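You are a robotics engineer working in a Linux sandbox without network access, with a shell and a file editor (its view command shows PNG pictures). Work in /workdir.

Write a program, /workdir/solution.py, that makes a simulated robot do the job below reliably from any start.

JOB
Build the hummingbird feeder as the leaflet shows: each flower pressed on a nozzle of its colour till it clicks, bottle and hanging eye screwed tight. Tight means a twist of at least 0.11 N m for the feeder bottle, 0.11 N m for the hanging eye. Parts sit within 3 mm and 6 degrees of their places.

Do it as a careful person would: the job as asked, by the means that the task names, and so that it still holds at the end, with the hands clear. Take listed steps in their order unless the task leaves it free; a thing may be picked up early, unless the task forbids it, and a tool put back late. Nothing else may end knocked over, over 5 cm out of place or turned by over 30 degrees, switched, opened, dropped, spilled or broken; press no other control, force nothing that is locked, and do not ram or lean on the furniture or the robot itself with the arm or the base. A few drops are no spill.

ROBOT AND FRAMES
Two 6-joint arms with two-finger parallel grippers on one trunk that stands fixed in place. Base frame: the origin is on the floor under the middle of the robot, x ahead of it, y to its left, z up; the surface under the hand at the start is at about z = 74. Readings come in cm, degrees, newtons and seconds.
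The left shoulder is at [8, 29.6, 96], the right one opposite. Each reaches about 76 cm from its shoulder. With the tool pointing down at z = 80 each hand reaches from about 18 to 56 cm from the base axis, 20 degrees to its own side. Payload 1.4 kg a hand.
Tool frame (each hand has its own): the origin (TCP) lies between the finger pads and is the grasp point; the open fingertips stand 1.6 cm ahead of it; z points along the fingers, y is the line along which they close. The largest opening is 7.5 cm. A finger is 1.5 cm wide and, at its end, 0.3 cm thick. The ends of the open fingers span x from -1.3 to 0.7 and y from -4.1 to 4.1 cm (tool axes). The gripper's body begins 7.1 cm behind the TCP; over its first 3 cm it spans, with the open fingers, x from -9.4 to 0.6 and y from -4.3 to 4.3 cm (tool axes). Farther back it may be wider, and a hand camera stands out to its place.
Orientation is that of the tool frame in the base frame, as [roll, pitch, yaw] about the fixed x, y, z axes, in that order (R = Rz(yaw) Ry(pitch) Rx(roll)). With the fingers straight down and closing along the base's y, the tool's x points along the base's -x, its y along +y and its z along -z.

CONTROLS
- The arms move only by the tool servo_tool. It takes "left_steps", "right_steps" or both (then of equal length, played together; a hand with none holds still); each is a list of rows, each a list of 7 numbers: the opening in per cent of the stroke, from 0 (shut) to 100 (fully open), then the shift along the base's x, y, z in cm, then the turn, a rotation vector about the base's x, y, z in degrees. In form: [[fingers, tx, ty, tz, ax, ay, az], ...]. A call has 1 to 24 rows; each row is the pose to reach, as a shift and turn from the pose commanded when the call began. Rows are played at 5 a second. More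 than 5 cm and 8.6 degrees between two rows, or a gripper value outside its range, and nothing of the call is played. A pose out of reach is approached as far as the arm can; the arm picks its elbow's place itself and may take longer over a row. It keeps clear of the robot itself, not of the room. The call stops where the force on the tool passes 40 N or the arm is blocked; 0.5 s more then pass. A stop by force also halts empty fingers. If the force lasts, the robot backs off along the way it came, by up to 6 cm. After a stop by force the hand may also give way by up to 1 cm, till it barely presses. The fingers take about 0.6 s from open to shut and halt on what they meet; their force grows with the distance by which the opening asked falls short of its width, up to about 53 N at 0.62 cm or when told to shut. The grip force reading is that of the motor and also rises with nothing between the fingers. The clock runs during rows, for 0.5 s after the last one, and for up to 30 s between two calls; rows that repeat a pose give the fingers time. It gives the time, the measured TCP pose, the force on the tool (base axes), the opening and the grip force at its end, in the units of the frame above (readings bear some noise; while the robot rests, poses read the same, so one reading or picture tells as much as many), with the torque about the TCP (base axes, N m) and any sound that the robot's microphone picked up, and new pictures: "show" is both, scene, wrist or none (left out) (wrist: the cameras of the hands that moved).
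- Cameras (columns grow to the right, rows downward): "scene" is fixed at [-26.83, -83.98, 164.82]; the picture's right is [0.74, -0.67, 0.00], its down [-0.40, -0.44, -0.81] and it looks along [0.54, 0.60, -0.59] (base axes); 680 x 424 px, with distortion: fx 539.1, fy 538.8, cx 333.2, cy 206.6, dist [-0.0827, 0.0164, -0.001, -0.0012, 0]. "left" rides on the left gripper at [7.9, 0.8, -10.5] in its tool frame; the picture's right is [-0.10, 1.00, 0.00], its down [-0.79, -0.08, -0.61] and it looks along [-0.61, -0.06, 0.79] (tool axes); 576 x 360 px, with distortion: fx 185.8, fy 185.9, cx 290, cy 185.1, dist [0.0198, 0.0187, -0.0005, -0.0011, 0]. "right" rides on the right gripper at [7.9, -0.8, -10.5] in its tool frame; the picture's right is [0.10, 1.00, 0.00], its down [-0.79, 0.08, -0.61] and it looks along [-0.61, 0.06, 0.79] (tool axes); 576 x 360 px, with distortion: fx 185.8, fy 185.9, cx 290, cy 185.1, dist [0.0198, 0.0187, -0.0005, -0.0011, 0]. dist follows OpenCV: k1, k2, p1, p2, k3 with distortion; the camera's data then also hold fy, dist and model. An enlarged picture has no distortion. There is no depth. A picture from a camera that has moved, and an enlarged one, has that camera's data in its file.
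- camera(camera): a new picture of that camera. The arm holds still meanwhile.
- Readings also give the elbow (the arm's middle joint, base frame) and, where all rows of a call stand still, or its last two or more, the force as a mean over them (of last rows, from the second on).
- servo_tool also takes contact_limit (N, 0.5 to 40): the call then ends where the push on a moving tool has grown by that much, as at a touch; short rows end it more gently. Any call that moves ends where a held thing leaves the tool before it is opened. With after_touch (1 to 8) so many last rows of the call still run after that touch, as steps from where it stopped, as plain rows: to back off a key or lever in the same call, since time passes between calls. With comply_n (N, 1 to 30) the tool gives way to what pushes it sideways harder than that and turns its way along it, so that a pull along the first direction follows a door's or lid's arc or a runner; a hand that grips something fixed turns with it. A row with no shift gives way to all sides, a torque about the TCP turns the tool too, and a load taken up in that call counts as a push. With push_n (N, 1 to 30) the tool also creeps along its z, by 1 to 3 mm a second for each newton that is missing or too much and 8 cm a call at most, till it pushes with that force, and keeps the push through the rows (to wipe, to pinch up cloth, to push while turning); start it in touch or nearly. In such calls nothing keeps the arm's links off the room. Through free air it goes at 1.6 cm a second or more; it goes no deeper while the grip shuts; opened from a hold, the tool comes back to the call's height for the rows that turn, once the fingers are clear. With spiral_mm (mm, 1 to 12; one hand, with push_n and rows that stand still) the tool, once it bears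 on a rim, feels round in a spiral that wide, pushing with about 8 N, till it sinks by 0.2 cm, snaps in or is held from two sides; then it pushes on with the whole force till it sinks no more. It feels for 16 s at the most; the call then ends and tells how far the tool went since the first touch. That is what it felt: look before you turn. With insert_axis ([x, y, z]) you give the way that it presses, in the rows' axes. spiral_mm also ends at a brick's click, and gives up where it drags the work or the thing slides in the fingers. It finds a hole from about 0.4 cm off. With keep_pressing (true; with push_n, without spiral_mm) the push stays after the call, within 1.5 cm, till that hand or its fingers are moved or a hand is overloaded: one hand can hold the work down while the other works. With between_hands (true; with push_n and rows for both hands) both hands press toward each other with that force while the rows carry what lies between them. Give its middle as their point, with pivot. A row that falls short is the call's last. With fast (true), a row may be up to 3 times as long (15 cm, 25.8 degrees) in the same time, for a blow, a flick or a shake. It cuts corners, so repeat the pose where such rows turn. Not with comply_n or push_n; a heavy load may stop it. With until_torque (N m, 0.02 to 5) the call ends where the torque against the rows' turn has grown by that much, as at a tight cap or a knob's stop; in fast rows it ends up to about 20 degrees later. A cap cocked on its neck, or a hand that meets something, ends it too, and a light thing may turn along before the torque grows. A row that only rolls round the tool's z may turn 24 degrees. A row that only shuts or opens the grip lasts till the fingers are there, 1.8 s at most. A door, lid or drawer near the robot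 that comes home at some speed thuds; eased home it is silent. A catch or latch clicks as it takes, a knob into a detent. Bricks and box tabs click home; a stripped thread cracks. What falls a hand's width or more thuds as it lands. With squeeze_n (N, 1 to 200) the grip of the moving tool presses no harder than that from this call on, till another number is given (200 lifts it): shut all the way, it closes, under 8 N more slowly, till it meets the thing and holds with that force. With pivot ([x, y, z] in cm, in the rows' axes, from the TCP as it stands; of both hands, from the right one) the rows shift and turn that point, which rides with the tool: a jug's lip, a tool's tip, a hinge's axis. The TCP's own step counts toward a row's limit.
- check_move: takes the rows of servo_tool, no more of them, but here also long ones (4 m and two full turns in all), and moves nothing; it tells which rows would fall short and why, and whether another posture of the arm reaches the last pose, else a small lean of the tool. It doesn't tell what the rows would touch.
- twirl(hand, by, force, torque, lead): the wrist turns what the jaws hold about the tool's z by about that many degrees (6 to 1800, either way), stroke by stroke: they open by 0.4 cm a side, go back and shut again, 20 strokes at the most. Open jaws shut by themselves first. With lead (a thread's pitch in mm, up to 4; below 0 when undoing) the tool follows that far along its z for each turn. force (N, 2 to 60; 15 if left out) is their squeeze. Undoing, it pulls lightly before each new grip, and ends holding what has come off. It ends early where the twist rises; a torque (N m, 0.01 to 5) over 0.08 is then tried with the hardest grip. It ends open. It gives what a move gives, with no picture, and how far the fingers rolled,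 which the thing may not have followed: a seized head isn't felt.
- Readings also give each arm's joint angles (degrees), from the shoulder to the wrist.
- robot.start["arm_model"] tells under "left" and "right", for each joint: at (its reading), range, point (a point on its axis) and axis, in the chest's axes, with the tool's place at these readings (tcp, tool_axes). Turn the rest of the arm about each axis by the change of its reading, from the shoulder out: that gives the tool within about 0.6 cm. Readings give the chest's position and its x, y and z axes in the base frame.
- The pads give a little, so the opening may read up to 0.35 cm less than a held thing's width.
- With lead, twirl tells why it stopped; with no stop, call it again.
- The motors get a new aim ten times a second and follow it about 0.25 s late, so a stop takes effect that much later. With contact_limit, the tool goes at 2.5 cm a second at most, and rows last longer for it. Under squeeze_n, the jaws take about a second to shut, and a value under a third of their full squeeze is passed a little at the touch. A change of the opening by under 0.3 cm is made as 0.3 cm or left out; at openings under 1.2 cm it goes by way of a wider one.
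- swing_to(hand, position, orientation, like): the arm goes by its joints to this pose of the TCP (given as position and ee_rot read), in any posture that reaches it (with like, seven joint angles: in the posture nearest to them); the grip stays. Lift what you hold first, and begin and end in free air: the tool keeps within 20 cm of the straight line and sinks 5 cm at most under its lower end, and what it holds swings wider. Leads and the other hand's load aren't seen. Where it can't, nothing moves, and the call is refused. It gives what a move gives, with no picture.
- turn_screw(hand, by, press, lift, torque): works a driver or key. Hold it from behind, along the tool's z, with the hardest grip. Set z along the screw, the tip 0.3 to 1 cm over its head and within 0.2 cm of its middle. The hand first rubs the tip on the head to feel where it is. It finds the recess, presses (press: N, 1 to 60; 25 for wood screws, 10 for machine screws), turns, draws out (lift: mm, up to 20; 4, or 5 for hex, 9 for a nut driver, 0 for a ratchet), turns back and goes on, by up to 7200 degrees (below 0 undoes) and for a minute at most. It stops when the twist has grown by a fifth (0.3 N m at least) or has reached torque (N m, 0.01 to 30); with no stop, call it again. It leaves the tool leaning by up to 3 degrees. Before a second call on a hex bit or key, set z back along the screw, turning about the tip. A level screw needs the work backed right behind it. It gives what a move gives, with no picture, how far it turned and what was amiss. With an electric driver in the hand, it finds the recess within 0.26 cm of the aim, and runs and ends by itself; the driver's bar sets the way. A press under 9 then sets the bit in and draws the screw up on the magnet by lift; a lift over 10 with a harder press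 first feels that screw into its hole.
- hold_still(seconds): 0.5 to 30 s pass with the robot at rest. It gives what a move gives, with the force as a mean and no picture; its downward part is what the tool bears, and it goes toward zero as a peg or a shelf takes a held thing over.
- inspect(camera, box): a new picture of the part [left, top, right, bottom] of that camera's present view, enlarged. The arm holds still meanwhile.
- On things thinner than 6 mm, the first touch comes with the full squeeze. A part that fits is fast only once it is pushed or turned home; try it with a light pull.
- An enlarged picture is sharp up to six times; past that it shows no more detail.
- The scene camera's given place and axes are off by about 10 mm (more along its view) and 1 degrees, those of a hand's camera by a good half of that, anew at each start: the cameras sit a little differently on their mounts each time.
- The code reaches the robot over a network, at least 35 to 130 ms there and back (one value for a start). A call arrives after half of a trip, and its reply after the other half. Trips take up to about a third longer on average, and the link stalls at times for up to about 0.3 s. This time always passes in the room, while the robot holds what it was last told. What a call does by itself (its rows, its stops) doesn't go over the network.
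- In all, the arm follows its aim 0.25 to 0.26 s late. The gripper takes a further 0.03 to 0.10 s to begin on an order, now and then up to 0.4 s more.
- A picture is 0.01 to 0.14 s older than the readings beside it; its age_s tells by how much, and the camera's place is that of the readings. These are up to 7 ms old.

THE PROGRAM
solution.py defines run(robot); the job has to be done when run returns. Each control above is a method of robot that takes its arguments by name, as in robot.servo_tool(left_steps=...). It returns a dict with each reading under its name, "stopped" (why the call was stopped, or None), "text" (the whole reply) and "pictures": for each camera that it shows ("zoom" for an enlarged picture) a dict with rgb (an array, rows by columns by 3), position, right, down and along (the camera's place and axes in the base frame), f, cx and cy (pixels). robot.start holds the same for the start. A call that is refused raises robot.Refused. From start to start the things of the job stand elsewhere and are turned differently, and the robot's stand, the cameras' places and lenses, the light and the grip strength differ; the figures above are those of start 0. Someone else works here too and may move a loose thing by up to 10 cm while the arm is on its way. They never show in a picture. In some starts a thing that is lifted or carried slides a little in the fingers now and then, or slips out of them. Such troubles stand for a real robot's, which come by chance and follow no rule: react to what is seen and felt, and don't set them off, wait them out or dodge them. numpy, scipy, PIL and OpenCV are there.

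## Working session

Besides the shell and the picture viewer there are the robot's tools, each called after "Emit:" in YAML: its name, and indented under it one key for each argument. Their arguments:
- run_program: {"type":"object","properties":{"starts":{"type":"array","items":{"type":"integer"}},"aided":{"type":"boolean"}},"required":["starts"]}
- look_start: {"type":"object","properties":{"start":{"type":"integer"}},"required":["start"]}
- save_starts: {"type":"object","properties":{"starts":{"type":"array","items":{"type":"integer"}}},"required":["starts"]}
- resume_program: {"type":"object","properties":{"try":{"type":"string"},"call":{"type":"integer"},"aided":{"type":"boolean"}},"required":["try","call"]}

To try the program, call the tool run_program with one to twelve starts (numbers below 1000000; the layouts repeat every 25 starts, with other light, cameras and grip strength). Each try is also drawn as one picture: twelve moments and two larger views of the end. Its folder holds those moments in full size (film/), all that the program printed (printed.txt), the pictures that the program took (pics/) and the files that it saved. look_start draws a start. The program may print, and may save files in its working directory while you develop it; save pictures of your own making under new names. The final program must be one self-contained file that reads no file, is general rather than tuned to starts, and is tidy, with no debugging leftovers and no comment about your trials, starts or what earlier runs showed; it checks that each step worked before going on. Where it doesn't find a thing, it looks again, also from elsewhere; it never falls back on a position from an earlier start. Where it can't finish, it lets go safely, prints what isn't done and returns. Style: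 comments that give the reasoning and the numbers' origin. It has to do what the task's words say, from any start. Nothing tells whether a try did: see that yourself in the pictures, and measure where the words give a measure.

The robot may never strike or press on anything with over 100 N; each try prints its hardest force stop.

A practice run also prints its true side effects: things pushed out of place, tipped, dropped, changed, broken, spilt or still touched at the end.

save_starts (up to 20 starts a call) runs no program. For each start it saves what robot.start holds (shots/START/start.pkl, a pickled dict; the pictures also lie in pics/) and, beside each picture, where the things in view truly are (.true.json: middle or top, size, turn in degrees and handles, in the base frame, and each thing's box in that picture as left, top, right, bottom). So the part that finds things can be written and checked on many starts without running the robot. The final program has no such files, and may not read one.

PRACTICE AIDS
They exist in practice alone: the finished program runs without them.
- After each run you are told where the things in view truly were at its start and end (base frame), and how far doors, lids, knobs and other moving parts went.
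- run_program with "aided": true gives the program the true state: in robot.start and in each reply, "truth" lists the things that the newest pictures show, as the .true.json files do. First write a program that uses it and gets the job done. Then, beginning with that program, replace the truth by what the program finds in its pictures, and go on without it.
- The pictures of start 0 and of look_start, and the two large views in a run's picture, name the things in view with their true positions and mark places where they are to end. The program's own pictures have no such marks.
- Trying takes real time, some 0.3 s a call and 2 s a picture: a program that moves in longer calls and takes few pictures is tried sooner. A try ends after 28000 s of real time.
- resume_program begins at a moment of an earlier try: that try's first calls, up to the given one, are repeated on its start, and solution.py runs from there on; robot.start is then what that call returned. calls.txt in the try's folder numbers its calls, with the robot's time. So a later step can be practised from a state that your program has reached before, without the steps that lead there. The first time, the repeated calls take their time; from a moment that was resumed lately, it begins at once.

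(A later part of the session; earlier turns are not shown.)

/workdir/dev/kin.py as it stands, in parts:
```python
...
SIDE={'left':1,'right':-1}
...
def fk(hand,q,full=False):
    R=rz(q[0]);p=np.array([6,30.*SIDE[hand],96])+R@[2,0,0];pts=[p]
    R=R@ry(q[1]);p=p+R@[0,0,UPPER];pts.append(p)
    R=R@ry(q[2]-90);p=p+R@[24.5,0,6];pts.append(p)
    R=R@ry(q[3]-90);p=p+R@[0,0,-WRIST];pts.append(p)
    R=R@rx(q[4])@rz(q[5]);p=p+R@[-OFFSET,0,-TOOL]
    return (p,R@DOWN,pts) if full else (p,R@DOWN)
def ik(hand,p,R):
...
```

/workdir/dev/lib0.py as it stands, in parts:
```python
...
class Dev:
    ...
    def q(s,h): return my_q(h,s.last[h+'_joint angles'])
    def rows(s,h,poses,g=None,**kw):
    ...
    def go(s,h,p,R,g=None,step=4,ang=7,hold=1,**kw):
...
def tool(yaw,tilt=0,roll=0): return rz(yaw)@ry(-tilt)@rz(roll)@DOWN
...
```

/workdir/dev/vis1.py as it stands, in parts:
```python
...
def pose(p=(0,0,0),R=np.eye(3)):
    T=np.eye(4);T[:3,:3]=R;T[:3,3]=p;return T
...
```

```bash
cd /workdir; cat dev/lib0.py dev/vis0.py dev/vis1.py dev/shapes0.py dev/mont.py
```

```text
import pickle, cv2
np.set_printoptions(precision=2, suppress=True, linewidth=200)
class Dev:
    def __init__(s, robot):
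        s.r=robot; s.last=dict(robot.start); s.log=[]; s.grip={'left':100,'right':100}
        s.cmd={h:s.pose(h) for h in SIDE}
    def pose(s,h):
        return np.array(s.last[h+'_position'],float), Rot.from_euler('xyz',s.last[h+'_ee_rot'],degrees=True).as_matrix()
    def q(s,h): return my_q(h,s.last[h+'_joint angles'])
    def rows(s,h,poses,g=None,**kw):
        if g is not None: s.grip[h]=g
        for i in range(0,len(poses),24):
            p0,R0=s.cmd[h]
            rows=[[s.grip[h],*map(float,p-p0),*map(float,rvec(R@R0.T))] for p,R in poses[i:i+24]]
            r=s.r.servo_tool(**{h+'_steps':rows},**kw); s.last.update(r)
            s.cmd[h]=poses[i:i+24][-1]
            if r['stopped']:
                print('STOP',r['stopped']); s.cmd[h]=s.pose(h); break
        return r
    def go(s,h,p,R,g=None,step=4,ang=7,hold=1,**kw):
        q0=ik(h,*s.cmd[h]); q1=ik(h,p,R)
        assert margin(h,q1)>0,(h,p,q1)
        n=1
        while True:
            ps=[fk(h,q0+(q1-q0)*k/n) for k in range(n+1)]
            if all(np.linalg.norm(a[0]-b[0])<step and np.linalg.norm(rvec(a[1]@b[1].T))<ang for a,b in zip(ps,ps[1:])): break
            n+=1
        return s.rows(h,ps[1:]+[ps[-1]]*hold,g,**kw)
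    def err(s,h):
        p,R=s.pose(h); pc,Rc=s.cmd[h]
        return f"dp {p-pc} dR {rvec(R@Rc.T)} dq {ik(h,p,R)-ik(h,pc,Rc) if ik(h,p,R) is not None else None} F {s.last[h+'_force']} T {s.last[h+'_torque']}"
    def shot(s,cam,name,box=None):
        r=s.r.camera(camera=cam) if box is None else s.r.inspect(camera=cam,box=box)
        p=dict(r['pictures'][cam if box is None else 'zoom'])
        s.log.append(dict(name=name,cam=cam,pic=p,state={k:v for k,v in s.last.items() if k not in('pictures','text')},truth=r.get('truth')))
        return p
    def save(s): pickle.dump(s.log,open('log.pkl','wb'))
def tool(yaw,tilt=0,roll=0): return rz(yaw)@ry(-tilt)@rz(roll)@DOWN
def bearing(h,p): return np.degrees(np.arctan2(p[1]-30*SIDE[h],p[0]-6))
def proj(pic,X):
    C=pic['position'];R=np.array([pic['right'],pic['down'],pic['along']])
    Y=(np.asarray(X)-C)@R.T;x=Y[...,0]/Y[...,2];y=Y[...,1]/Y[...,2]
    if 'dist' in pic:
        k1,k2,p1,p2,k3=pic['dist'];r=x*x+y*y;g=1+k1*r+k2*r*r
        x,y=x*g+2*p1*x*y+p2*(r+2*x*x),y*g+p1*(r+2*y*y)+2*p2*x*y
    return np.stack([pic['f']*x+pic['cx'],pic.get('fy',pic['f'])*y+pic['cy']],-1)
def zoom(d,cam,name,pic,X,size):
    u=proj(pic,X); dist=np.linalg.norm(np.array(X)-pic['position'])
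    H,W=pic['rgb'].shape[:2]
    hh=max(pic['f']*size/dist/2,H/12); hw=hh*W/H
    u=np.clip(u,[hw,hh],[W-hw,H-hh])
    return d.shot(cam,name,[int(u[0]-hw),int(u[1]-hh),int(u[0]+hw),int(u[1]+hh)])
import numpy as np, cv2
from kin import *
class Cam:
    def __init__(s,pic,C=None,R=None):
        s.rgb=pic['rgb'];s.pic=pic
        s.C=np.array(pic['position'],float) if C is None else C
        if R is None:
            u,_,v=np.linalg.svd(np.array([pic['right'],pic['down'],pic['along']]).T);R=u@v
        s.R=R
        s.f=np.array([pic['f'],pic.get('fy',pic['f'])]);s.c=np.array([pic['cx'],pic['cy']]);s.dist=np.array(pic.get('dist',[0]*5),float)
    def warp(s,xy):
        k1,k2,p1,p2,k3=s.dist;x,y=xy[...,0],xy[...,1];r=x*x+y*y;g=1+r*(k1+r*(k2+r*k3))
        return np.stack([x*g+2*p1*x*y+p2*(r+2*x*x),y*g+p1*(r+2*y*y)+2*p2*x*y],-1)
    def px(s,X):
        Y=(np.asarray(X,float)-s.C)@s.R
        return s.warp(Y[...,:2]/np.maximum(Y[...,2:],1e-3))*s.f+s.c
    def ray(s,u):
        d=(np.asarray(u,float)-s.c)/s.f;xy=d.copy()
        for _ in range(12): xy=xy+.8*(d-s.warp(xy))
        v=np.concatenate([xy,np.ones_like(xy[...,:1])],-1)@s.R.T
        return v/np.linalg.norm(v,axis=-1,keepdims=True)
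    def on(s,u,z):
        v=s.ray(u);return s.C+v*((z-s.C[2])/v[...,2:])
def circ(r,z,n=90,c=(0,0)):
    t=np.arange(n)*2*np.pi/n
    return np.c_[c[0]+r*np.cos(t),c[1]+r*np.sin(t),np.full(n,z)]
def dots(im,U,col=(0,255,255),k=1):
    for u in U:
        if np.all(np.abs(u)<1e4): cv2.circle(im,(int(round(((u[0]+.5)*k-.5)*16)),int(round(((u[1]+.5)*k-.5)*16))),12,col,-1,cv2.LINE_AA,4)
from vis0 import *
from scipy.ndimage import map_coordinates
TABLE,RED,YELLOW,WHITE,GREEN,PINK,ORANGE,DARK=range(8)
# chromaticity (R-G)/sum, ((R+G)/2-B)/sum, log brightness*0.3
TINT=np.array([[0,0,0],[.5,.25,0],[.1,.42,.1],[.01,.02,.18],[-.35,.02,-.15],[.06,.02,.13],[.38,.35,0],[0,0,-.15]])
def pose(p=(0,0,0),R=np.eye(3)):
    T=np.eye(4);T[:3,:3]=R;T[:3,3]=p;return T
def inv(T): return pose(-T[:3,:3].T@T[:3,3],T[:3,:3].T)
def app(T,X): return np.asarray(X,float)@T[:3,:3].T+T[:3,3]
class Lathe:
    def __init__(s,colour,profile,T=np.eye(4)):
        s.colour,s.P,s.T=colour,np.array(profile,float),T
        s.Ti=inv(T);s.mid=app(T,[0,0,(s.P[:,1].min()+s.P[:,1].max())/2]);s.rad=np.hypot(s.P[:,0].max(),np.ptp(s.P[:,1])/2)+.01
    def cast(s,o,d):
        out=np.full(len(d),np.inf)
        v=s.mid-o;near=v@v-(d@v)**2<s.rad**2
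        if not near.any(): return out
        o=app(s.Ti,o);d=d[near]@s.T[:3,:3]
        r0,z0=s.P[:-1].T;dr,dz=np.diff(s.P,axis=0).T
        flat=np.abs(dz)<1e-6;k=dr/np.where(flat,1,dz)
        e=r0+k*(o[2]-z0);g=k*d[:,2:]
        dd=(d[:,:2]**2).sum(1)[:,None];od=(d[:,:2]@o[:2])[:,None];oo=o[:2]@o[:2]
        A=dd-g*g;B=od-e*g;C=oo-e*e
        with np.errstate(all='ignore'):
            q=np.sqrt(B*B-A*C);best=np.full(A.shape,np.inf)
            for t in ((-B-q)/A,(-B+q)/A):
                t=np.where(flat,(z0-o[2])/d[:,2:],t)
                a=np.where(flat,(np.sqrt(oo+t*(2*od+t*dd))-r0)/dr,(o[2]+t*d[:,2:]-z0)/dz)
                best=np.where((a>=0)&(a<=1)&(t>0),np.minimum(best,t),best)
        out[near]=best.min(1);return out
    def contours(s,o,step):
        """points, tangents, and a tag (vertex index + share of next segment)"""
        o=app(s.Ti,o);X=[];D=[];K=[]
        P=s.P
        for i,(r,z) in enumerate(P):
            if r<1e-6 or (i==len(P)-1 and np.allclose(P[0],P[-1])): continue
            n=int(np.clip(2*np.pi*r/step,12,110));t=(np.arange(n)+.37*i)*2*np.pi/n
            X.append(np.c_[r*np.cos(t),r*np.sin(t),np.full(n,z)]);D.append(np.c_[-np.sin(t),np.cos(t),0*t]);K.append(np.full(n,i))
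        rho,phi=np.hypot(o[0],o[1]),np.arctan2(o[1],o[0])
        for i,((r0,z0),(r1,z1)) in enumerate(zip(P,P[1:])):
            if abs(z1-z0)<.15: continue
            c=(r0+(r1-r0)/(z1-z0)*(o[2]-z0))/max(rho,1e-6)
            if abs(c)>=1: continue
            n=int(np.clip(np.hypot(r1-r0,z1-z0)/step,1,25));a=(np.arange(n)+.5)/n
            for t in (phi+np.arccos(c),phi-np.arccos(c)):
                e=np.array([np.cos(t),np.sin(t),0]);p0=e*r0+[0,0,z0];p1=e*r1+[0,0,z1]
                X.append(p0+a[:,None]*(p1-p0));D.append(np.tile((p1-p0)/np.linalg.norm(p1-p0),(n,1)));K.append(i+a)
        return app(s.T,np.vstack(X)),np.vstack(D)@s.T[:3,:3].T,np.concatenate(K)
def cast(bodies,o,d):
    t=np.full(len(d),np.inf);c=np.zeros(len(d),int)
    for shape,T in bodies:
        ol=app(inv(T),o);dl=d@T[:3,:3]
        for l in shape:
            k=l.cast(ol,dl);m=k<t;t[m]=k[m];c[m]=l.colour
    return t,c
def features(cam):
    if 'feat' not in cam.pic:
        im=cv2.GaussianBlur(cam.rgb.astype(np.float32),(0,0),.7)
        S=im.sum(2)+12
        F=np.dstack([(im[...,0]-im[...,1])/S,((im[...,0]+im[...,1])/2-im[...,2])/S,.3*np.log(S)])
        F=cv2.GaussianBlur(F,(0,0),.7)
        cam.pic['feat']=F;cam.pic['soft']=im
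    return cam.pic['feat']
def outline(cam,bodies,i,gap=5):
    shape,T=bodies[i];o=app(inv(T),cam.C)
    step=gap*np.linalg.norm(o)/cam.f[0]
    parts=[l.contours(o,step) for l in shape]
    X,D,K=[np.concatenate(a) for a in zip(*parts)];Li=np.concatenate([np.full(len(p[0]),j) for j,p in enumerate(parts)])
    W=app(T,X);u=cam.px(W);H,Wd=cam.rgb.shape[:2]
    Y=(W-cam.C)@cam.R
    m=(u[:,0]>3)&(u[:,0]<Wd-4)&(u[:,1]>3)&(u[:,1]<H-4)&(Y[:,2]>.4*np.linalg.norm(Y,axis=1))
    if 'hidden' in cam.pic: m[m]=~cam.pic['hidden'][u[m,1].astype(int),u[m,0].astype(int)]
    idx=np.flatnonzero(m);X,D,K,Li,W,u=X[m],D[m],K[m],Li[m],W[m],u[m]
    t=cam.px(W+.01*D@T[:3,:3].T)-u;t/=np.linalg.norm(t,axis=1,keepdims=True)+1e-9;n=np.c_[t[:,1],-t[:,0]]
    v=W-cam.C;dist=np.linalg.norm(v,axis=1,keepdims=True);v/=dist
    side=(cam.ray(u+.25*n)-cam.ray(u))
    ta,ca=cast(bodies,cam.C,v-side);tb,cb=cast(bodies,cam.C,v+side)
    m=(ca!=cb)&(np.minimum(ta,tb)>dist[:,0]-.35)&(np.minimum(ta,tb)<dist[:,0]+.35)
    return dict(X=X[m],u=u[m],n=n[m],a=ca[m],b=cb[m],K=K[m],L=Li[m],idx=idx[m],o=o,step=step)
def sample(F,U):
    return cv2.remap(F,U[...,0].astype(np.float32),U[...,1].astype(np.float32),cv2.INTER_LINEAR,borderMode=cv2.BORDER_REPLICATE)
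def search(cam,e,reach):
    if not len(e['u']): e['at']=e['u'];e['w']=np.zeros(0);return e
    s=np.arange(-reach-1.5,reach+1.6,.5)
    P=sample(features(cam),e['u'][:,None]+s[:,None]*e['n'][:,None])
    d=TINT[e['b']]-TINT[e['a']];d/=(d*d).sum(1,keepdims=True)
    v=np.einsum('nsk,nk->ns',P,d);g=v[:,4:]-v[:,:-4];s=s[2:-2]
    peak=(g[:,1:-1]>=g[:,:-2])&(g[:,1:-1]>g[:,2:])
    sc=np.where(peak,np.tanh(g[:,1:-1]/.3)*(1-.5*(s[1:-1]/(reach+.5))**2),0)
    k=sc.argmax(1)+1;r=np.arange(len(k));a,b,c=g[r,k-1],g[r,k],g[r,k+1]
    off=s[k]+.5*np.clip(.5*(a-c)/np.minimum(a-2*b+c,-1e-6),-1,1)
    e['w']=np.where(sc.max(1)>0,np.clip((b-.05)/.12,0,1),0)
    s=np.arange(-2,2.1,.5)
    P=sample(cam.pic['soft'],e['u'][:,None]+(off[:,None]+s)[...,None]*e['n'][:,None])
    d=P[:,-1]-P[:,0];g=np.maximum(np.einsum('nsk,nk->ns',np.diff(P,axis=1),d),0)**3+1e-9
    off=off+(g*(s[1:]-.25)).sum(1)/g.sum(1)
    e['at']=e['u']+off[:,None]*e['n'];return e
def solve(res,x,scale,iters=4,prior=None):
    """res(x)->(r,w); Cauchy weights; prior: sigma of x round 0"""
    for _ in range(iters):
        r,w=res(x);J=np.array([(res(x+1e-3*k)[0]-r)/1e-3 for k in np.eye(len(x))]).T
        w=w/(1+(r/scale)**2)**2
        H=J.T@(J*w[:,None])+np.diag(1/prior**2);x=x-np.linalg.solve(H,J.T@(w*r)+x/prior**2)
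    return x,H
def step(x): return pose(x[:3],rot(x[3:6]))
def cyl(c,r,z0,z1,T=np.eye(4)): return Lathe(c,[(0,z0),(r,z0),(r,z1),(0,z1)],T)
def ring(r,z,a,n=8): return [(r+a*np.cos(t),z+a*np.sin(t)) for t in np.linspace(0,2*np.pi,n+1)]
def draw(cam,es,k=1):
    im=cv2.resize(cam.rgb[...,::-1],None,fx=k,fy=k,interpolation=cv2.INTER_CUBIC)
    for e in es:
        if 'at' in e:
            r=np.abs(((e['at']-e['u'])*e['n']).sum(1));ok=(e['w']>.3)&(r<1)
            dots(im,e['u'][ok],(0,255,0),k);dots(im,e['u'][~ok],(255,0,255),k)
        else: dots(im,e['u'],(0,255,255),k)
    return im
def scan(cam,W,e,shifts,w=2.):
    """score of the outline (world points W) for each 3D shift"""
    F=features(cam);d=TINT[e['b']]-TINT[e['a']];d/=(d*d).sum(1,keepdims=True)
    U=cam.px(W[:,None]+shifts);n=w*e['n'][:,None]
    return np.tanh(np.einsum('nsk,nk->ns',sample(F,U+n)-sample(F,U-n),d)/.5).mean(0)
def grid(*axes): return np.stack(np.meshgrid(*axes,indexing='ij'),-1).reshape(-1,len(axes))
def hand_mask(cam,T,gap,grow=3):
    """pixels covered by the gripper at pose T"""
    m=np.zeros(cam.rgb.shape[:2],np.uint8);g=gap/2
    hulls=[[(x,y,z) for x in (.6,-9.4) for y in (-4.6,4.6) for z in (-5.6,-8.5)]]
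    for s in (1,-1):
        cuts=[(1.55,.27,-.72),(-1.25,.78,-2.8),(-3.5,1.8,-4.2),(-5.6,3.3,-9.)]
        for a,b in zip(cuts,cuts[1:]):
            hulls.append([(x,s*(g+y),z) for z,t,xb in (a,b) for x,y in ((.5,0),(.5,t),(xb,0),(xb,t*.5))])
    for P in hulls:
        e=np.array(P,float);e=(e[:,None,None]+np.linspace(0,1,4)[:,None]*(e[None,:,None]-e[:,None,None])).reshape(-1,3)
        cv2.fillConvexPoly(m,cv2.convexHull(np.clip(cam.px(app(T,e)),-3000,3000).round().astype(np.int32)),1)
    return cv2.dilate(m,cv2.getStructuringElement(cv2.MORPH_ELLIPSE,(2*grow+1,2*grow+1)))>0
from vis1 import *
DIM=dict(
basin=dict(ring_r=8.42,ring_z=1.4,ring_a=.205,rim_r=6.33,rim_z=2.78,foot_r=4.8,post_r=1.59,post_z=5.42),
cover=dict(r=6.45,t=.28,collar=2.25,bore=1.77,h=1.75,noz=4.795,disc=1.13,disc_z=.39,pin=.4,pin_z=1.04,pin_top=1.26,pin_tr=.25),
hood=dict(r=6.2,t=.21,hub=1.35,hub_z=2.1,h=3.36),
cup=dict(r=2.2,r0=2.2,h=1.97),
flower=dict(body=.93,z0=1.78,t=.225,at=.925,petal=.718,lean=0,knob=.33,h=1.85),
bottle=dict(cap=2.2,cap_z=1.41,neck=1.8,r=2.8,z0=3.19,z1=10.37,top_r=1.19,top_z=11.98,stem=.4,h=16.6),
eye=dict(nut=1.2,nut_z=1.09,neck=.88,neck_z=1.49,r=1.3,hole=.65,t=.49,z=2.69))
def make(name,D=None,colour=YELLOW):
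    d=type('D',(),D or DIM[name])
    if name=='basin':
        return [Lathe(RED,[(0,0),(d.foot_r,0),(d.rim_r,d.rim_z),(d.rim_r-.4,d.rim_z),(d.foot_r-.3,.3),(d.post_r,.3),(d.post_r,d.post_z),(0,d.post_z)]),Lathe(RED,ring(d.ring_r,d.ring_z,d.ring_a))]
    if name=='cover':
        s=[Lathe(RED,[(d.bore,0),(d.r,0),(d.r,d.t),(d.collar,d.t),(d.collar,d.h),(d.bore,d.h),(d.bore,0)])]
        for k in range(6):
            s.append(Lathe((YELLOW,WHITE)[k%2],[(d.disc,d.disc_z),(d.pin,d.disc_z),(d.pin,d.pin_z),(d.pin_tr,d.pin_top),(0,d.pin_top)],pose(rz(60*k)@[d.noz,0,0])))
        return s
    if name=='hood': return [Lathe(RED,[(0,d.hub_z-.3),(d.r,0),(d.r,d.t),(d.hub,d.hub_z),(d.hub,d.h),(0,d.h)])]
    if name=='cup': return [Lathe(GREEN,[(0,0),(d.r0,0),(d.r,d.h),(0,d.h)])]
    if name=='flower':
        return [cyl(colour,d.body,0,1.5),cyl(ORANGE,d.knob,1.5,d.h)]+[cyl(colour,d.petal,-d.t,d.t,pose(rz(72*k)@[d.at,0,d.z0],rz(72*k)@ry(-57.3*d.lean))) for k in range(5)]
    if name=='bottle':
        return [cyl(WHITE,d.cap,0,d.cap_z),Lathe(PINK,[(d.neck,d.cap_z),(d.r,d.z0),(d.r,d.z1),(d.top_r,d.top_z),(0,d.top_z)]),cyl(WHITE,d.stem,d.top_z,d.h)]
    if name=='eye':
        return [Lathe(WHITE,[(0,0),(d.nut,0),(d.nut,d.nut_z),(d.neck,d.neck_z),(0,d.neck_z)]),Lathe(WHITE,[(d.hole,-d.t),(d.r,-d.t),(d.r,d.t),(d.hole,d.t),(d.hole,-d.t)],pose([0,0,d.z],ry(90)))]
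def body(t,D=None):
    n=t['name'].split()[-1]
    if n not in DIM: return None
    R=rz(t['yaw']-(90 if n=='eye' else 18 if n=='flower' else 0))@ry(t['tilt'])
    return n,make(n,D,WHITE if 'white' in t['name'] else YELLOW),pose(np.array(t['centre'])-R@[0,0,t['size'][2]/2],R)
import sys,pickle,cv2,numpy as np,fnmatch
def mont(ims,cols,out,scale=1):
    h=max(i.shape[0] for i in ims);w=max(i.shape[1] for i in ims)
    ims=[cv2.copyMakeBorder(i,0,h-i.shape[0],0,w-i.shape[1],cv2.BORDER_CONSTANT) for i in ims]
    while len(ims)%cols: ims.append(np.zeros_like(ims[0]))
    m=np.vstack([np.hstack(ims[i:i+cols]) for i in range(0,len(ims),cols)])
    if scale!=1: m=cv2.resize(m,None,fx=scale,fy=scale,interpolation=cv2.INTER_AREA if scale<1 else cv2.INTER_CUBIC)
    cv2.imwrite(out,m)
if __name__=='__main__':
    L=pickle.load(open(sys.argv[1]+'/log.pkl','rb'));ims=[]
    for e in L:
        if any(fnmatch.fnmatch(e['name'],p) for p in sys.argv[4:]):
            im=e['pic']['rgb'][...,::-1].copy();cv2.putText(im,e['name'],(4,16),0,.55,(0,255,255),1);ims.append(im)
    mont(ims,int(sys.argv[2]),'/workdir/pics/a.png',float(sys.argv[3]))
```

View /workdir/start0/pics/000_scene.png

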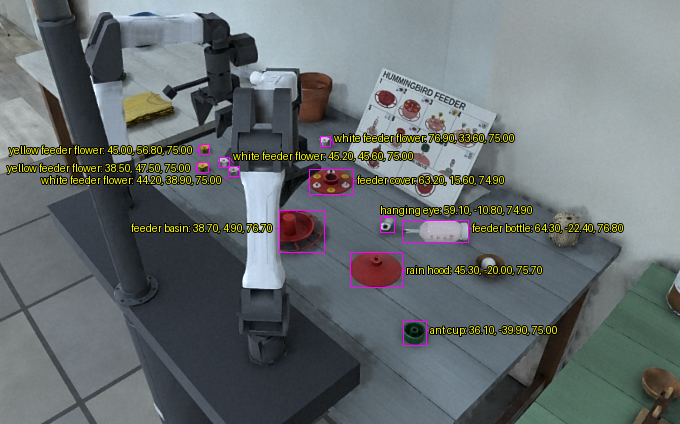

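```bash
cd /workdir/dev; cat a3.py a7.py a8.py a9.py e3.py
```

```text
import pickle,time
from shapes0 import *
from mont import mont
np.set_printoptions(precision=2,suppress=True,linewidth=200)
def shift_fit(cam,B,i,reach=30):
    e=outline(cam,B,i,8);F=features(cam);d=TINT[e['b']]-TINT[e['a']];d/=(d*d).sum(1,keepdims=True)
    g=np.stack(np.meshgrid(np.arange(-reach,reach+1,2),np.arange(-reach,reach+1,2)),-1).reshape(-1,2)
    U=e['u'][:,None]+g
    v=np.einsum('nsk,nk->ns',sample(F,U+2.5*e['n'][:,None])-sample(F,U-2.5*e['n'][:,None]),d)
    return g[np.tanh(v/.5).mean(0).argmax()]
def fit_body(cam,B,i,reaches=(8,5,3,2),prior=np.array([3,3,3,5,5,10.])):
    shape,T0=B[i];x=np.zeros(6)
    for reach in reaches:
        B[i]=(shape,T0@step(x));e=search(cam,outline(cam,B,i),reach)
        x,H=solve(lambda x:(((cam.px(app(T0@step(x),e['X']))-e['at'])*e['n']).sum(1),e['w']),x,reach/2,prior=prior)
    B[i]=(shape,T0@step(x));return search(cam,outline(cam,B,i),2),x
if __name__=='__main__':
  ims=[];views=[]
  for run in ('005_start3','005_start6','005_start10','004_start3'):
    L=pickle.load(open(f'../runs/{run}/log.pkl','rb'));truth=L[0]['truth']
    for en in L:
        if en['name'][:2] not in('s_','z0','z1'): continue
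        if run[:3]=='004' and en['name'][:2]=='s_' and 'flower' not in en['name']: continue
        n=en['name'].split('_')[1]
        if n not in DIM: continue
        cam=Cam(en['pic']);bs=[body(t) for t in truth if body(t)]
        c=[b for b in bs if b[0]==n];b=min(c,key=lambda b:np.linalg.norm(cam.px(b[2][:3,3])-[320,200]))
        B=[b[1:]];t0=time.time()
        g=shift_fit(cam,B,0,100);T=B[0][1].copy();p=T[:3,3].copy();T[:3,3]=cam.C+cam.ray(cam.px(p)+g)*np.linalg.norm(p-cam.C);B[0]=(B[0][0],T)
        e,x=fit_body(cam,B,0,(20,14,10,6,4,2),np.array([1,1,1,2,2,2 if n in('cover','flower','eye') else 1e-3]));r=((e['at']-e['u'])*e['n']).sum(1)
        print(run,en['name'],g,x,len(r),round(np.mean((abs(r)<1)&(e['w']>.3)),2),round(time.time()-t0,2))
        views.append((n,b[1][0].colour,en['pic'],B[0][1]));ims.append((n,draw(cam,[e])))
  pickle.dump(views,open('views.pkl','wb'))
  mont([i for n,i in ims if n in('basin','flower','eye','cup','bottle')][7:],4,'../pics/a.png',.6)
from a3 import *
V=[]
def add(pic,st,h):
    T=pose(st[h+'_position'],Rot.from_euler('xyz',st[h+'_ee_rot'],degrees=True).as_matrix());c=Cam(pic)
    Tc=inv(T)@pose(c.C,c.R);return (Cam(dict(pic),Tc[:3,3],Tc[:3,:3]),st[h+'_finger_gap']/2)
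G=[]
for s in range(12):
    d=pickle.load(open(f'../shots/{s}/start.pkl','rb'))
    for h in SIDE:
        g=[add(d['pictures'][h],d,h)]
        if s in(3,6,10):
            g+=[add(e['pic'],e['state'],h) for e in pickle.load(open(f'../runs/005_start{s}/log.pkl','rb')) if e['name'] in('gz'+h[0]+'100','gz'+h[0]+'40','g'+h[0]+'100','g'+h[0]+'40')]
        G.append(g)
print(G[0][0][0].C,G[0][0][0].R,G[1][0][0].C,G[1][0][0].R)
P0=dict(zt=1.58,xf=.45,y0=.27,zk=-1.28,yk=.79,y2=1.94,xb=-.72,x1=-2.4,x2=-4.);keys=list(P0);p0=np.array(list(P0.values()))
def pts(p,g):
    zt,xf,y0,zk,yk,y2,xb,x1,x2=p
    segs=[((xf,y2,-3.5),(xf,yk,zk),14),((xf,yk,zk),(xf,y0,zt),14),((xf,y0,zt),(xf,-.05,zt),5),((xf,0,zt),(xb,0,zt),8),((xb,0,zt),(x1,0,-.5),10),((x1,0,-.5),(x2,0,-3),10)]
    X=[];D=[];S=[]
    for s in (1,-1):
        for a,b,n in segs:
            a=(np.array(a)+[0,g,0])*[1,s,1];b=(np.array(b)+[0,g,0])*[1,s,1];t=np.linspace(.15,.85,n)[:,None];X.append(a+t*(b-a));D.append(np.tile((b-a)*s,(n,1)))
    return np.vstack(X),np.vstack(D)
def moved(c,x): return Cam(c.pic,c.C+x[:3],rot(x[3:])@c.R)
def edges(c,g,p):
    X,D=pts(p,g);u=c.px(X);t=c.px(X+.01*D)-u;t/=np.linalg.norm(t,axis=1,keepdims=True);n=np.c_[t[:,1],-t[:,0]]
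    return dict(X=X,u=u,n=-n,a=np.full(len(u),DARK),b=np.zeros(len(u),int))
x=np.zeros(len(p0)+6*len(G));pr=np.r_[np.full(len(p0),1.),np.tile([.4,.4,.4,.5,.5,.5],len(G))];K=len(p0)
for j,gr in enumerate(G):
    S=grid(np.arange(-1.3,1.3,.07),np.arange(-1.3,1.3,.07),np.arange(-1.2,1.3,.3))@gr[0][0].R.T
    sc=sum(scan(c,pts(p0,g)[0],edges(c,g,p0),S,1.5*max(1,c.f[0]/400)) for c,g in gr)/len(gr);x[K+6*j:K+6*j+3]=-S[sc.argmax()];print(round(sc.max(),2),end=' ')
for reach in (3,3,3,3,3,3,3,3,2,2,2,2,2,2,2):
    r=[];J=[];w=[];ims=[]
    for j,gr in enumerate(G):
      for c,g in gr:
        sl=slice(K+6*j,K+6*j+6);cm=moved(c,x[sl]);rr=reach;e=search(cm,edges(cm,g,p0+x[:K]),rr)
        res=lambda x:((moved(c,x[sl]).px(pts(p0+x[:K],g)[0])-e['at'])*e['n']).sum(1)
        r0=res(x);Jj=np.zeros((len(r0),len(x)))
        for k in [*range(K),*range(sl.start,sl.stop)]:
            y=x.copy();y[k]+=1e-4;Jj[:,k]=(res(y)-r0)/1e-4
        r.append(r0);J.append(Jj);w.append(e['w']*.3/(1+(r0/(rr/2))**2)**2)
        if c.f[0]>300 and g>3: ims.append(draw(cm,[e])[100:])
    r,J,w=np.concatenate(r),np.vstack(J),np.concatenate(w)
    H=J.T@(J*w[:,None])+np.diag(1/pr**2);x=x-np.linalg.solve(H,J.T@(w*r)+x/pr**2)
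print(dict(zip(keys,(p0+x[:K]).round(3).tolist())));E=x[K:].reshape(-1,6);print(E.mean(0),E.std(0),abs(E).max(0));print(E[[6,7,12,13,20,21]])
pickle.dump(E,open('mounts.pkl','wb'))
mont(ims,2,'../pics/a.png',1.3)
from a3 import *
E=pickle.load(open('mounts.pkl','rb'));out=[];ims=[]
for s in (3,6,10):
  L=pickle.load(open(f'../runs/005_start{s}/log.pkl','rb'));truth=L[0]['truth']
  bs=[body(t) for t in truth if body(t)];B=[b[1:] for b in bs]
  for h in SIDE:
    m=E[2*s+(h=='right')];last=np.zeros(6)
    for en in L:
        if en['name'][0]!=h[0] or not en['name'][1].isdigit(): continue
        st=en['state'];c=Cam(en['pic']);T=pose(st[h+'_position'],Rot.from_euler('xyz',st[h+'_ee_rot'],degrees=True).as_matrix())
        M=inv(T)@pose(c.C,c.R);M=pose(M[:3,3]+m[:3],rot(m[3:])@M[:3,:3])
        def cam(x):
            Q=pose(T[:3,3]+x[:3],rot(x[3:])@T[:3,:3])@M;return Cam(en['pic'],Q[:3,3],Q[:3,:3])
        en['pic']['hidden']=hand_mask(cam(np.zeros(6)),T,0)
        def look(x,reach):
            es=[outline(cam(x),[b],0,4) for b in B];e={k:np.concatenate([q[k] for q in es]) for k in ('u','n','a','b')}
            e['W']=np.vstack([app(b[1],q['X']) for b,q in zip(B,es)]);return search(cam(x),e,reach)
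        e=look(np.zeros(6),1)
        if len(e['u'])<60: continue
        best=None;rng=np.random.default_rng(0);F=features(c);d=TINT[e['b']]-TINT[e['a']];d/=(d*d).sum(1,keepdims=True)
        def score(x):
            U=cam(x).px(e['W'])[:,None];n=2*e['n'][:,None]
            return np.tanh(np.einsum('nsk,nk->ns',sample(F,U+n)-sample(F,U-n),d)/.5).mean()
        C=[last]+list(last*.5+rng.normal(size=(600,6))*[.5,.5,.5,2.5,2.5,2.5]);C.sort(key=lambda x:-score(x))
        res=[]
        for x in C[:5]:
            for reach in (8,6,4,3,2):
                e2=dict(e);e2['u']=cam(x).px(e['W']);search(cam(x),e2,reach)
                x,H=solve(lambda x:(((cam(x).px(e['W'])-e2['at'])*e['n']).sum(1),e2['w']*.1),x,reach/2,3,np.array([1,1,1,4,4,4.]))
            res.append(x)
        x=max(res,key=score)
        for reach in (2,2):
            e2=look(x,reach);x,H=solve(lambda x:(((cam(x).px(e2['W'])-e2['at'])*e2['n']).sum(1),e2['w']*.3),x,.8,3,np.array([1,1,1,4,4,4.]))
        e2=look(x,2);r=((e2['at']-e2['u'])*e2['n']).sum(1);inl=np.mean((abs(r)<1)&(e2['w']>.3))
        q=my_q(h,st[h+'_joint angles']);Tt=pose(T[:3,3]+x[:3],rot(x[3:])@T[:3,:3]);q2=ik(h,Tt[:3,3],Tt[:3,:3])
        sg=np.sqrt(np.diag(np.linalg.inv(H)))
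        if s==6: print(s,h[0],q.round(0),x,len(r),round(inl,2),sg[[2,3]],None if q2 is None else q2-q)
        if inl>.6: last=x
        out.append(dict(s=s,h=h,q=q,x=x,H=H,inl=inl,n=len(r),T=T,M=M,F=st[h+'_force']))
        if s==6 and h=='left' and len(ims)<4: im=draw(cam(x),[e2]);im[en['pic']['hidden']]//=2;ims.append(im)
pickle.dump(out,open('cal.pkl','wb'));mont(ims,2,'../pics/a.png',1.2)
from a3 import *
from scipy.optimize import least_squares
O=pickle.load(open('cal.pkl','rb'))
def torques(h,q):
    p,R,pts=fk(h,q,True);R1=rz(q[0]);ax=R1@[0,1,0];R4=R1@ry(q[1]+q[2]+q[3]-180)
    hand=p+R@[-4.4,0,-9.5];camm=p+R@[3,0,-10.5]
    m=[((pts[0]+pts[1])/2,1.2),((pts[1]+pts[2])/2,1.0),(pts[3],.5),(hand,.7)]
    f=lambda o,a,ms:sum(np.cross(c-o,[0,0,-9.8*k])@a for c,k in ms)/100
    return np.array([0,f(pts[0],ax,m),f(pts[1],ax,m[1:]),f(pts[2],ax,m[2:]),f(pts[3],R4@[1,0,0],m[3:]),f(pts[3],-R[:,2],[(camm,.1)])])
for s in (3,6,10):
  for h in SIDE:
    D=[o for o in O if o['s']==s and o['h']==h and o['inl']>.62 and o['n']>200]
    for o in D: o['q']=ik(h,o['T'][:3,3],o['T'][:3,:3]);o['tau']=torques(h,o['q'])
    def run(use):
        pr=np.r_[[3]*6,[.15]*3,[.6]*3,[1]*6,[1]*6,[2]*3,[3]*3,[1]*3,[2]*3]*np.repeat(use,6)+1e-6
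        def err(x,o):
            q=o['q']+x[:6]+x[12:18]*o['tau']+x[18:24]*np.tanh(o['tau']/[1,.5,.5,.1,.1,.02]);Bs=pose([6,30*SIDE[h],90]);T=Bs@step(x[24:30])@inv(Bs)@pose(*fk(h,q))@step(x[6:12])@step(x[30:36])
            return np.r_[T[:3,3]-o['T'][:3,3],rvec(T[:3,:3]@o['T'][:3,:3].T)]-o['x']
        Ls=[np.linalg.cholesky(np.linalg.inv(np.linalg.inv(o['H'])+np.diag([.05]*3+[.1]*3)**2)).T for o in D]
        r=least_squares(lambda x:np.r_[np.concatenate([l@err(x,o) for l,o in zip(Ls,D)]),x/pr],np.zeros(36),x_scale=pr,loss='soft_l1')
        e=np.array([err(r.x,o) for o in D]);print(s,h[0],use,'cost %.0f'%r.cost,len(D),'rms',np.sqrt((e**2).mean(0)),*[r.x[6*i:6*i+6] for i in range(6) if use[i]])
    print('raw',np.array([o['x'] for o in D]).mean(0),np.array([o['x'] for o in D]).std(0))
    for use in ((1,1,0,0,1,0),(1,1,0,0,0,1),(1,1,0,0,1,1),(1,1,1,1,1,1)): run(use)
def run(robot):
    d=Dev(robot); T={t['name']:t for t in robot.start['truth']}
    rng=np.random.default_rng(1)
    try:
        park=lambda h: d.go(h,[15,55*SIDE[h],100],tool(70*SIDE[h]))
        park('left');park('right')
        sc=d.shot('scene','scene')
        for t in robot.start['truth']:
            if t['name'].split()[-1] in ('basin','cover','hood','bottle','eye','cup'): zoom(d,'scene','s_'+t['name'].split()[-1],sc,t['centre'],max(t['size']))
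        for h in ('left','right'):
            k=0;s=SIDE[h]
            d.go(h,[35,20*s,96],tool(0),g=0)
            while k<26:
                p=np.array([rng.uniform(28,55),s*rng.uniform(-5,35),rng.uniform(89,100)])
                tilt=rng.choice([0,0,0,20,40]); roll=rng.choice([0,0,rng.uniform(-110,110),rng.uniform(-110,110)])
                side=rng.choice([0,0,0,rng.uniform(-25,25)])
                R=rz(bearing(h,p))@ry(-tilt)@rx(side)@rz(roll)@DOWN
                if margin(h,ik(h,p,R))<2: continue
                d.go(h,p,R); d.shot(h,f'{h[0]}{k}'); k+=1
            if h=='right':
                for j,roll in enumerate((0,60,-60)):
                    d.go(h,[35,-25,90],tool(0,0,roll),g=40,hold=4)
                    sc=d.shot('scene','scene2'); zoom(d,'scene',f'fingersA{j}',sc,[35,-25,96],24); zoom(d,'scene',f'fingersB{j}',sc,[35,-25,91],8)
            park(h)
            for g in (100,40,0):
                d.rows(h,[d.cmd[h]]*3,g); d.shot(h,f'g{h[0]}{g}'); d.shot(h,f'gz{h[0]}{g}',[210,130,370,230])
    finally: d.save()
```

```bash
cd /workdir; ls shots/0 shots/0/pics; cat shots/0/pics/*scene.true.json | head -c 2500; echo; python3 - <<'E'
import json,glob
for s in range(12):
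    d={}
    for f in glob.glob(f'/workdir/shots/{s}/pics/*.true.json'):
        j=json.load(open(f))
        j=j if isinstance(j,list) else j.get('things',j)
        for t in j:
            d[(t['name'],tuple(t['centre']))]=t
    print(s,'; '.join(f"{k[0].split()[-1][:3]}{k[0][0] if 'flower' in k[0] else ''} {k[1][0]:.0f},{k[1][1]:.0f}"+(f" y{t['yaw']:.0f}" if k[0].split()[-1] in('bottle','eye') else '') for k,t in sorted(d.items())))
E
```

```text
shots/0:
pics
start.pkl

shots/0/pics:
000_left.json
000_left.png
000_left.true.json
000_right.json
000_right.png
000_right.true.json
000_scene.json
000_scene.png
000_scene.true.json
{"time_s": 0.0, "things": [{"name": "feeder basin", "centre": [38.7, 4.9, 76.7], "size": [17.3, 17.3, 5.4], "yaw": 156.0, "tilt": 0, "foot_top_z": [74.0, 79.4], "box": [279, 210, 324, 252]}, {"name": "feeder cover", "centre": [63.2, 15.6, 74.9], "size": [12.9, 12.9, 1.8], "yaw": -13.0, "tilt": 0, "foot_top_z": [74.0, 75.8], "box": [309, 169, 353, 194]}, {"name": "rain hood", "centre": [45.3, -20.0, 75.7], "size": [12.4, 12.4, 3.4], "yaw": -130.0, "tilt": 0, "foot_top_z": [74.0, 77.4], "box": [350, 252, 402, 287]}, {"name": "ant cup", "centre": [36.1, -39.9, 75.0], "size": [4.4, 4.4, 2.0], "yaw": -93.0, "tilt": 0, "foot_top_z": [74.0, 76.0], "box": [403, 321, 426, 345]}, {"name": "yellow feeder flower", "centre": [45.0, 56.8, 75.0], "size": [3.2, 3.0, 2.1], "yaw": -57.0, "tilt": 0, "foot_top_z": [74.0, 76.1], "box": [199, 144, 209, 154]}, {"name": "white feeder flower", "centre": [45.2, 45.6, 75.0], "size": [3.2, 3.0, 2.1], "yaw": -168.0, "tilt": 0, "foot_top_z": [74.0, 76.1], "box": [219, 157, 229, 167]}, {"name": "yellow feeder flower", "centre": [38.5, 47.5, 75.0], "size": [3.2, 3.0, 2.1], "yaw": 39.0, "tilt": 0, "foot_top_z": [74.0, 76.1], "box":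 [197, 162, 208, 172]}, {"name": "white feeder flower", "centre": [44.2, 38.9, 75.0], "size": [3.2, 3.0, 2.1], "yaw": -29.0, "tilt": 0, "foot_top_z": [74.0, 76.1], "box": [228, 166, 239, 176]}, {"name": "yellow feeder flower", "centre": [58.6, 44.0, 75.0], "size": [3.2, 3.0, 2.1], "yaw": 159.0, "tilt": 0, "foot_top_z": [74.0, 76.1]}, {"name": "white feeder flower", "centre": [76.9, 33.6, 75.0], "size": [3.2, 3.0, 2.1], "yaw": -88.0, "tilt": 0, "foot_top_z": [74.0, 76.1], "box": [320, 136, 330, 146]}, {"name": "feeder bottle", "centre": [64.3, -22.4, 76.8], "size": [5.6, 5.6, 16.6], "yaw": 136.0, "tilt": 90, "foot_top_z": [74.0, 79.6], "box": [402, 220, 468, 242]}, {"name": "hanging eye", "centre": [59.1, -10.8, 74.9], "size": [2.6, 2.4, 4.0], "yaw": -77.0, "tilt": 106, "foot_top_z": [73.2, 76.6], "box": [380, 217, 394, 232]}]}
0 cup 36,-40; bas 39,5; bot 64,-22 y136; cov 63,16; eye 59,-11 y-77; hoo 45,-20; flow 44,39; flow 45,46; flow 77,34; floy 38,48; floy 45,57; floy 59,44
1 cup 46,-35; bas 62,-8; bot 38,-4 y-157; cov 64,15; eye 45,-15 y149; hoo 61,-28; flow 50,17; flow 54,42; flow 55,33; floy 36,11; floy 52,8; floy 62,36
2 cup 38,-21; bas 43,-7; bot 56,-24 y-29; cov 42,11; eye 59,-5 y68; hoo 74,-31; dis 56,-39; bal 56,-38; flow 42,30; flow 68,6; flow 73,27; floy 51,23; floy 54,28; floy 76,4
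3 cup 46,-16; bas 62,-7; bot 39,1 y7; cov 25,14; eye 43,-23 y13; hoo 58,-29; flow 49,30; flow 49,19; flow 64,32; floy 35,27; floy 55,18; floy 62,24
4 cup 30,-45; bas 51,-5; bot 30,-3 y-94; cov 45,18; eye 44,-46 y167; hoo 54,-24; flow 54,44; flow 62,13; flow 63,8; floy 39,4; floy 57,26; floy 69,37
5 cup 30,-40; bas 61,-4; bot 43,7 y145; cov 54,34; eye 45,-11 y129; hoo 60,-24; dis 55,-38; bal 55,-37; flow 29,40; flow 50,52; flow 64,18; floy 35,11; floy 38,34; floy 49,21
6 cup 49,-40; bas 45,-8; bot 40,-39 y-16; cov 61,18; eye 45,-24 y4; hoo 61,-34; flow 31,37; flow 50,32; flow 56,48; floy 48,25; floy 49,16; floy 67,30
7 cup 52,-50; bas 46,-12; bot 46,-38 y-160; cov 39,11; t-s 48,78; eye 66,-20 y-110; hoo 68,-31; flow 49,33; flow 50,26; flow 53,4; floy 58,18; floy 66,-4; floy 72,2
8 cup 30,-34; bas 61,-4; bot 42,-7 y-52; cov 54,17; eye 40,-46 y-89; hoo 59,-24; dis 51,-44; bal 51,-44; flow 32,31; flow 48,47; flow 52,38; floy 24,31; floy 42,5; floy 69,9
9 cup 32,-23; bas 48,-17; bot 44,-30 y50; cov 38,3; eye 35,-45 y-10; hoo 61,-42; dis 45,-47; bal 44,-46; flow 41,32; flow 60,25; flow 66,11; floy 44,22; floy 53,7; floy 64,-7
10 cup 43,-22; bas 34,1; bot 38,-34 y39; cov 64,5; eye 52,-10 y-126; hoo 63,-15; flow 28,37; flow 33,17; flow 68,35; floy 51,41; floy 56,32; floy 59,18
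11 cup 52,-41; bas 38,-2; bot 49,-26 y10; cov 59,-6; eye 43,-17 y-151; hoo 69,-42; flow 38,34; flow 58,25; flow 60,10; floy 42,19; floy 49,29; floy 61,19
```

```bash
cd /workdir/dev; cat > e4.py <<'E'
def run(robot):
    import os
    print(os.getcwd(), os.path.exists('/workdir/dev/kin.py'), os.listdir('.'))
    d=Dev(robot); rec=[]; rng=np.random.default_rng(2)
    for h,p,R in (('left',[30,0,84],tool(-50)),('right',[28,-3,97],tool(50))):
        d.go(h,[30,15*SIDE[h],97],tool(0)); 
        r=d.go(h,p,R,hold=0)
        print(r['text']); print(sorted(r))
        c=ik(h,*d.cmd[h])
        def step(dq,tag,n=1):
            nonlocal c
            c=c+dq; r=d.rows(h,[fk(h,c)]*n)
            rec.append((h,tag,c.copy(),ik(h,*d.pose(h)),d.q(h),np.r_[r[h+'_force'],r[h+'_torque']],r['clock']))
        for s,n,a in ((1,3,1.),(1,8,.1),(-1,14,.25),(-1,6,.05),(1,14,.25)):
            for k in range(n): step(np.full(6,s*a)*[1,1,-1,1,1,1],(s,a))
        for k in range(25): step(rng.normal(size=6)*1.5,('r',0))
        step(np.zeros(6),('h',0),8)
        d.go(h,[30,15*SIDE[h],97],tool(0)); d.go(h,[15,55*SIDE[h],100],tool(70*SIDE[h]))
    pickle.dump(rec,open('rec.pkl','wb'))
E
./mk e4.py
```

```text
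(no output)
```

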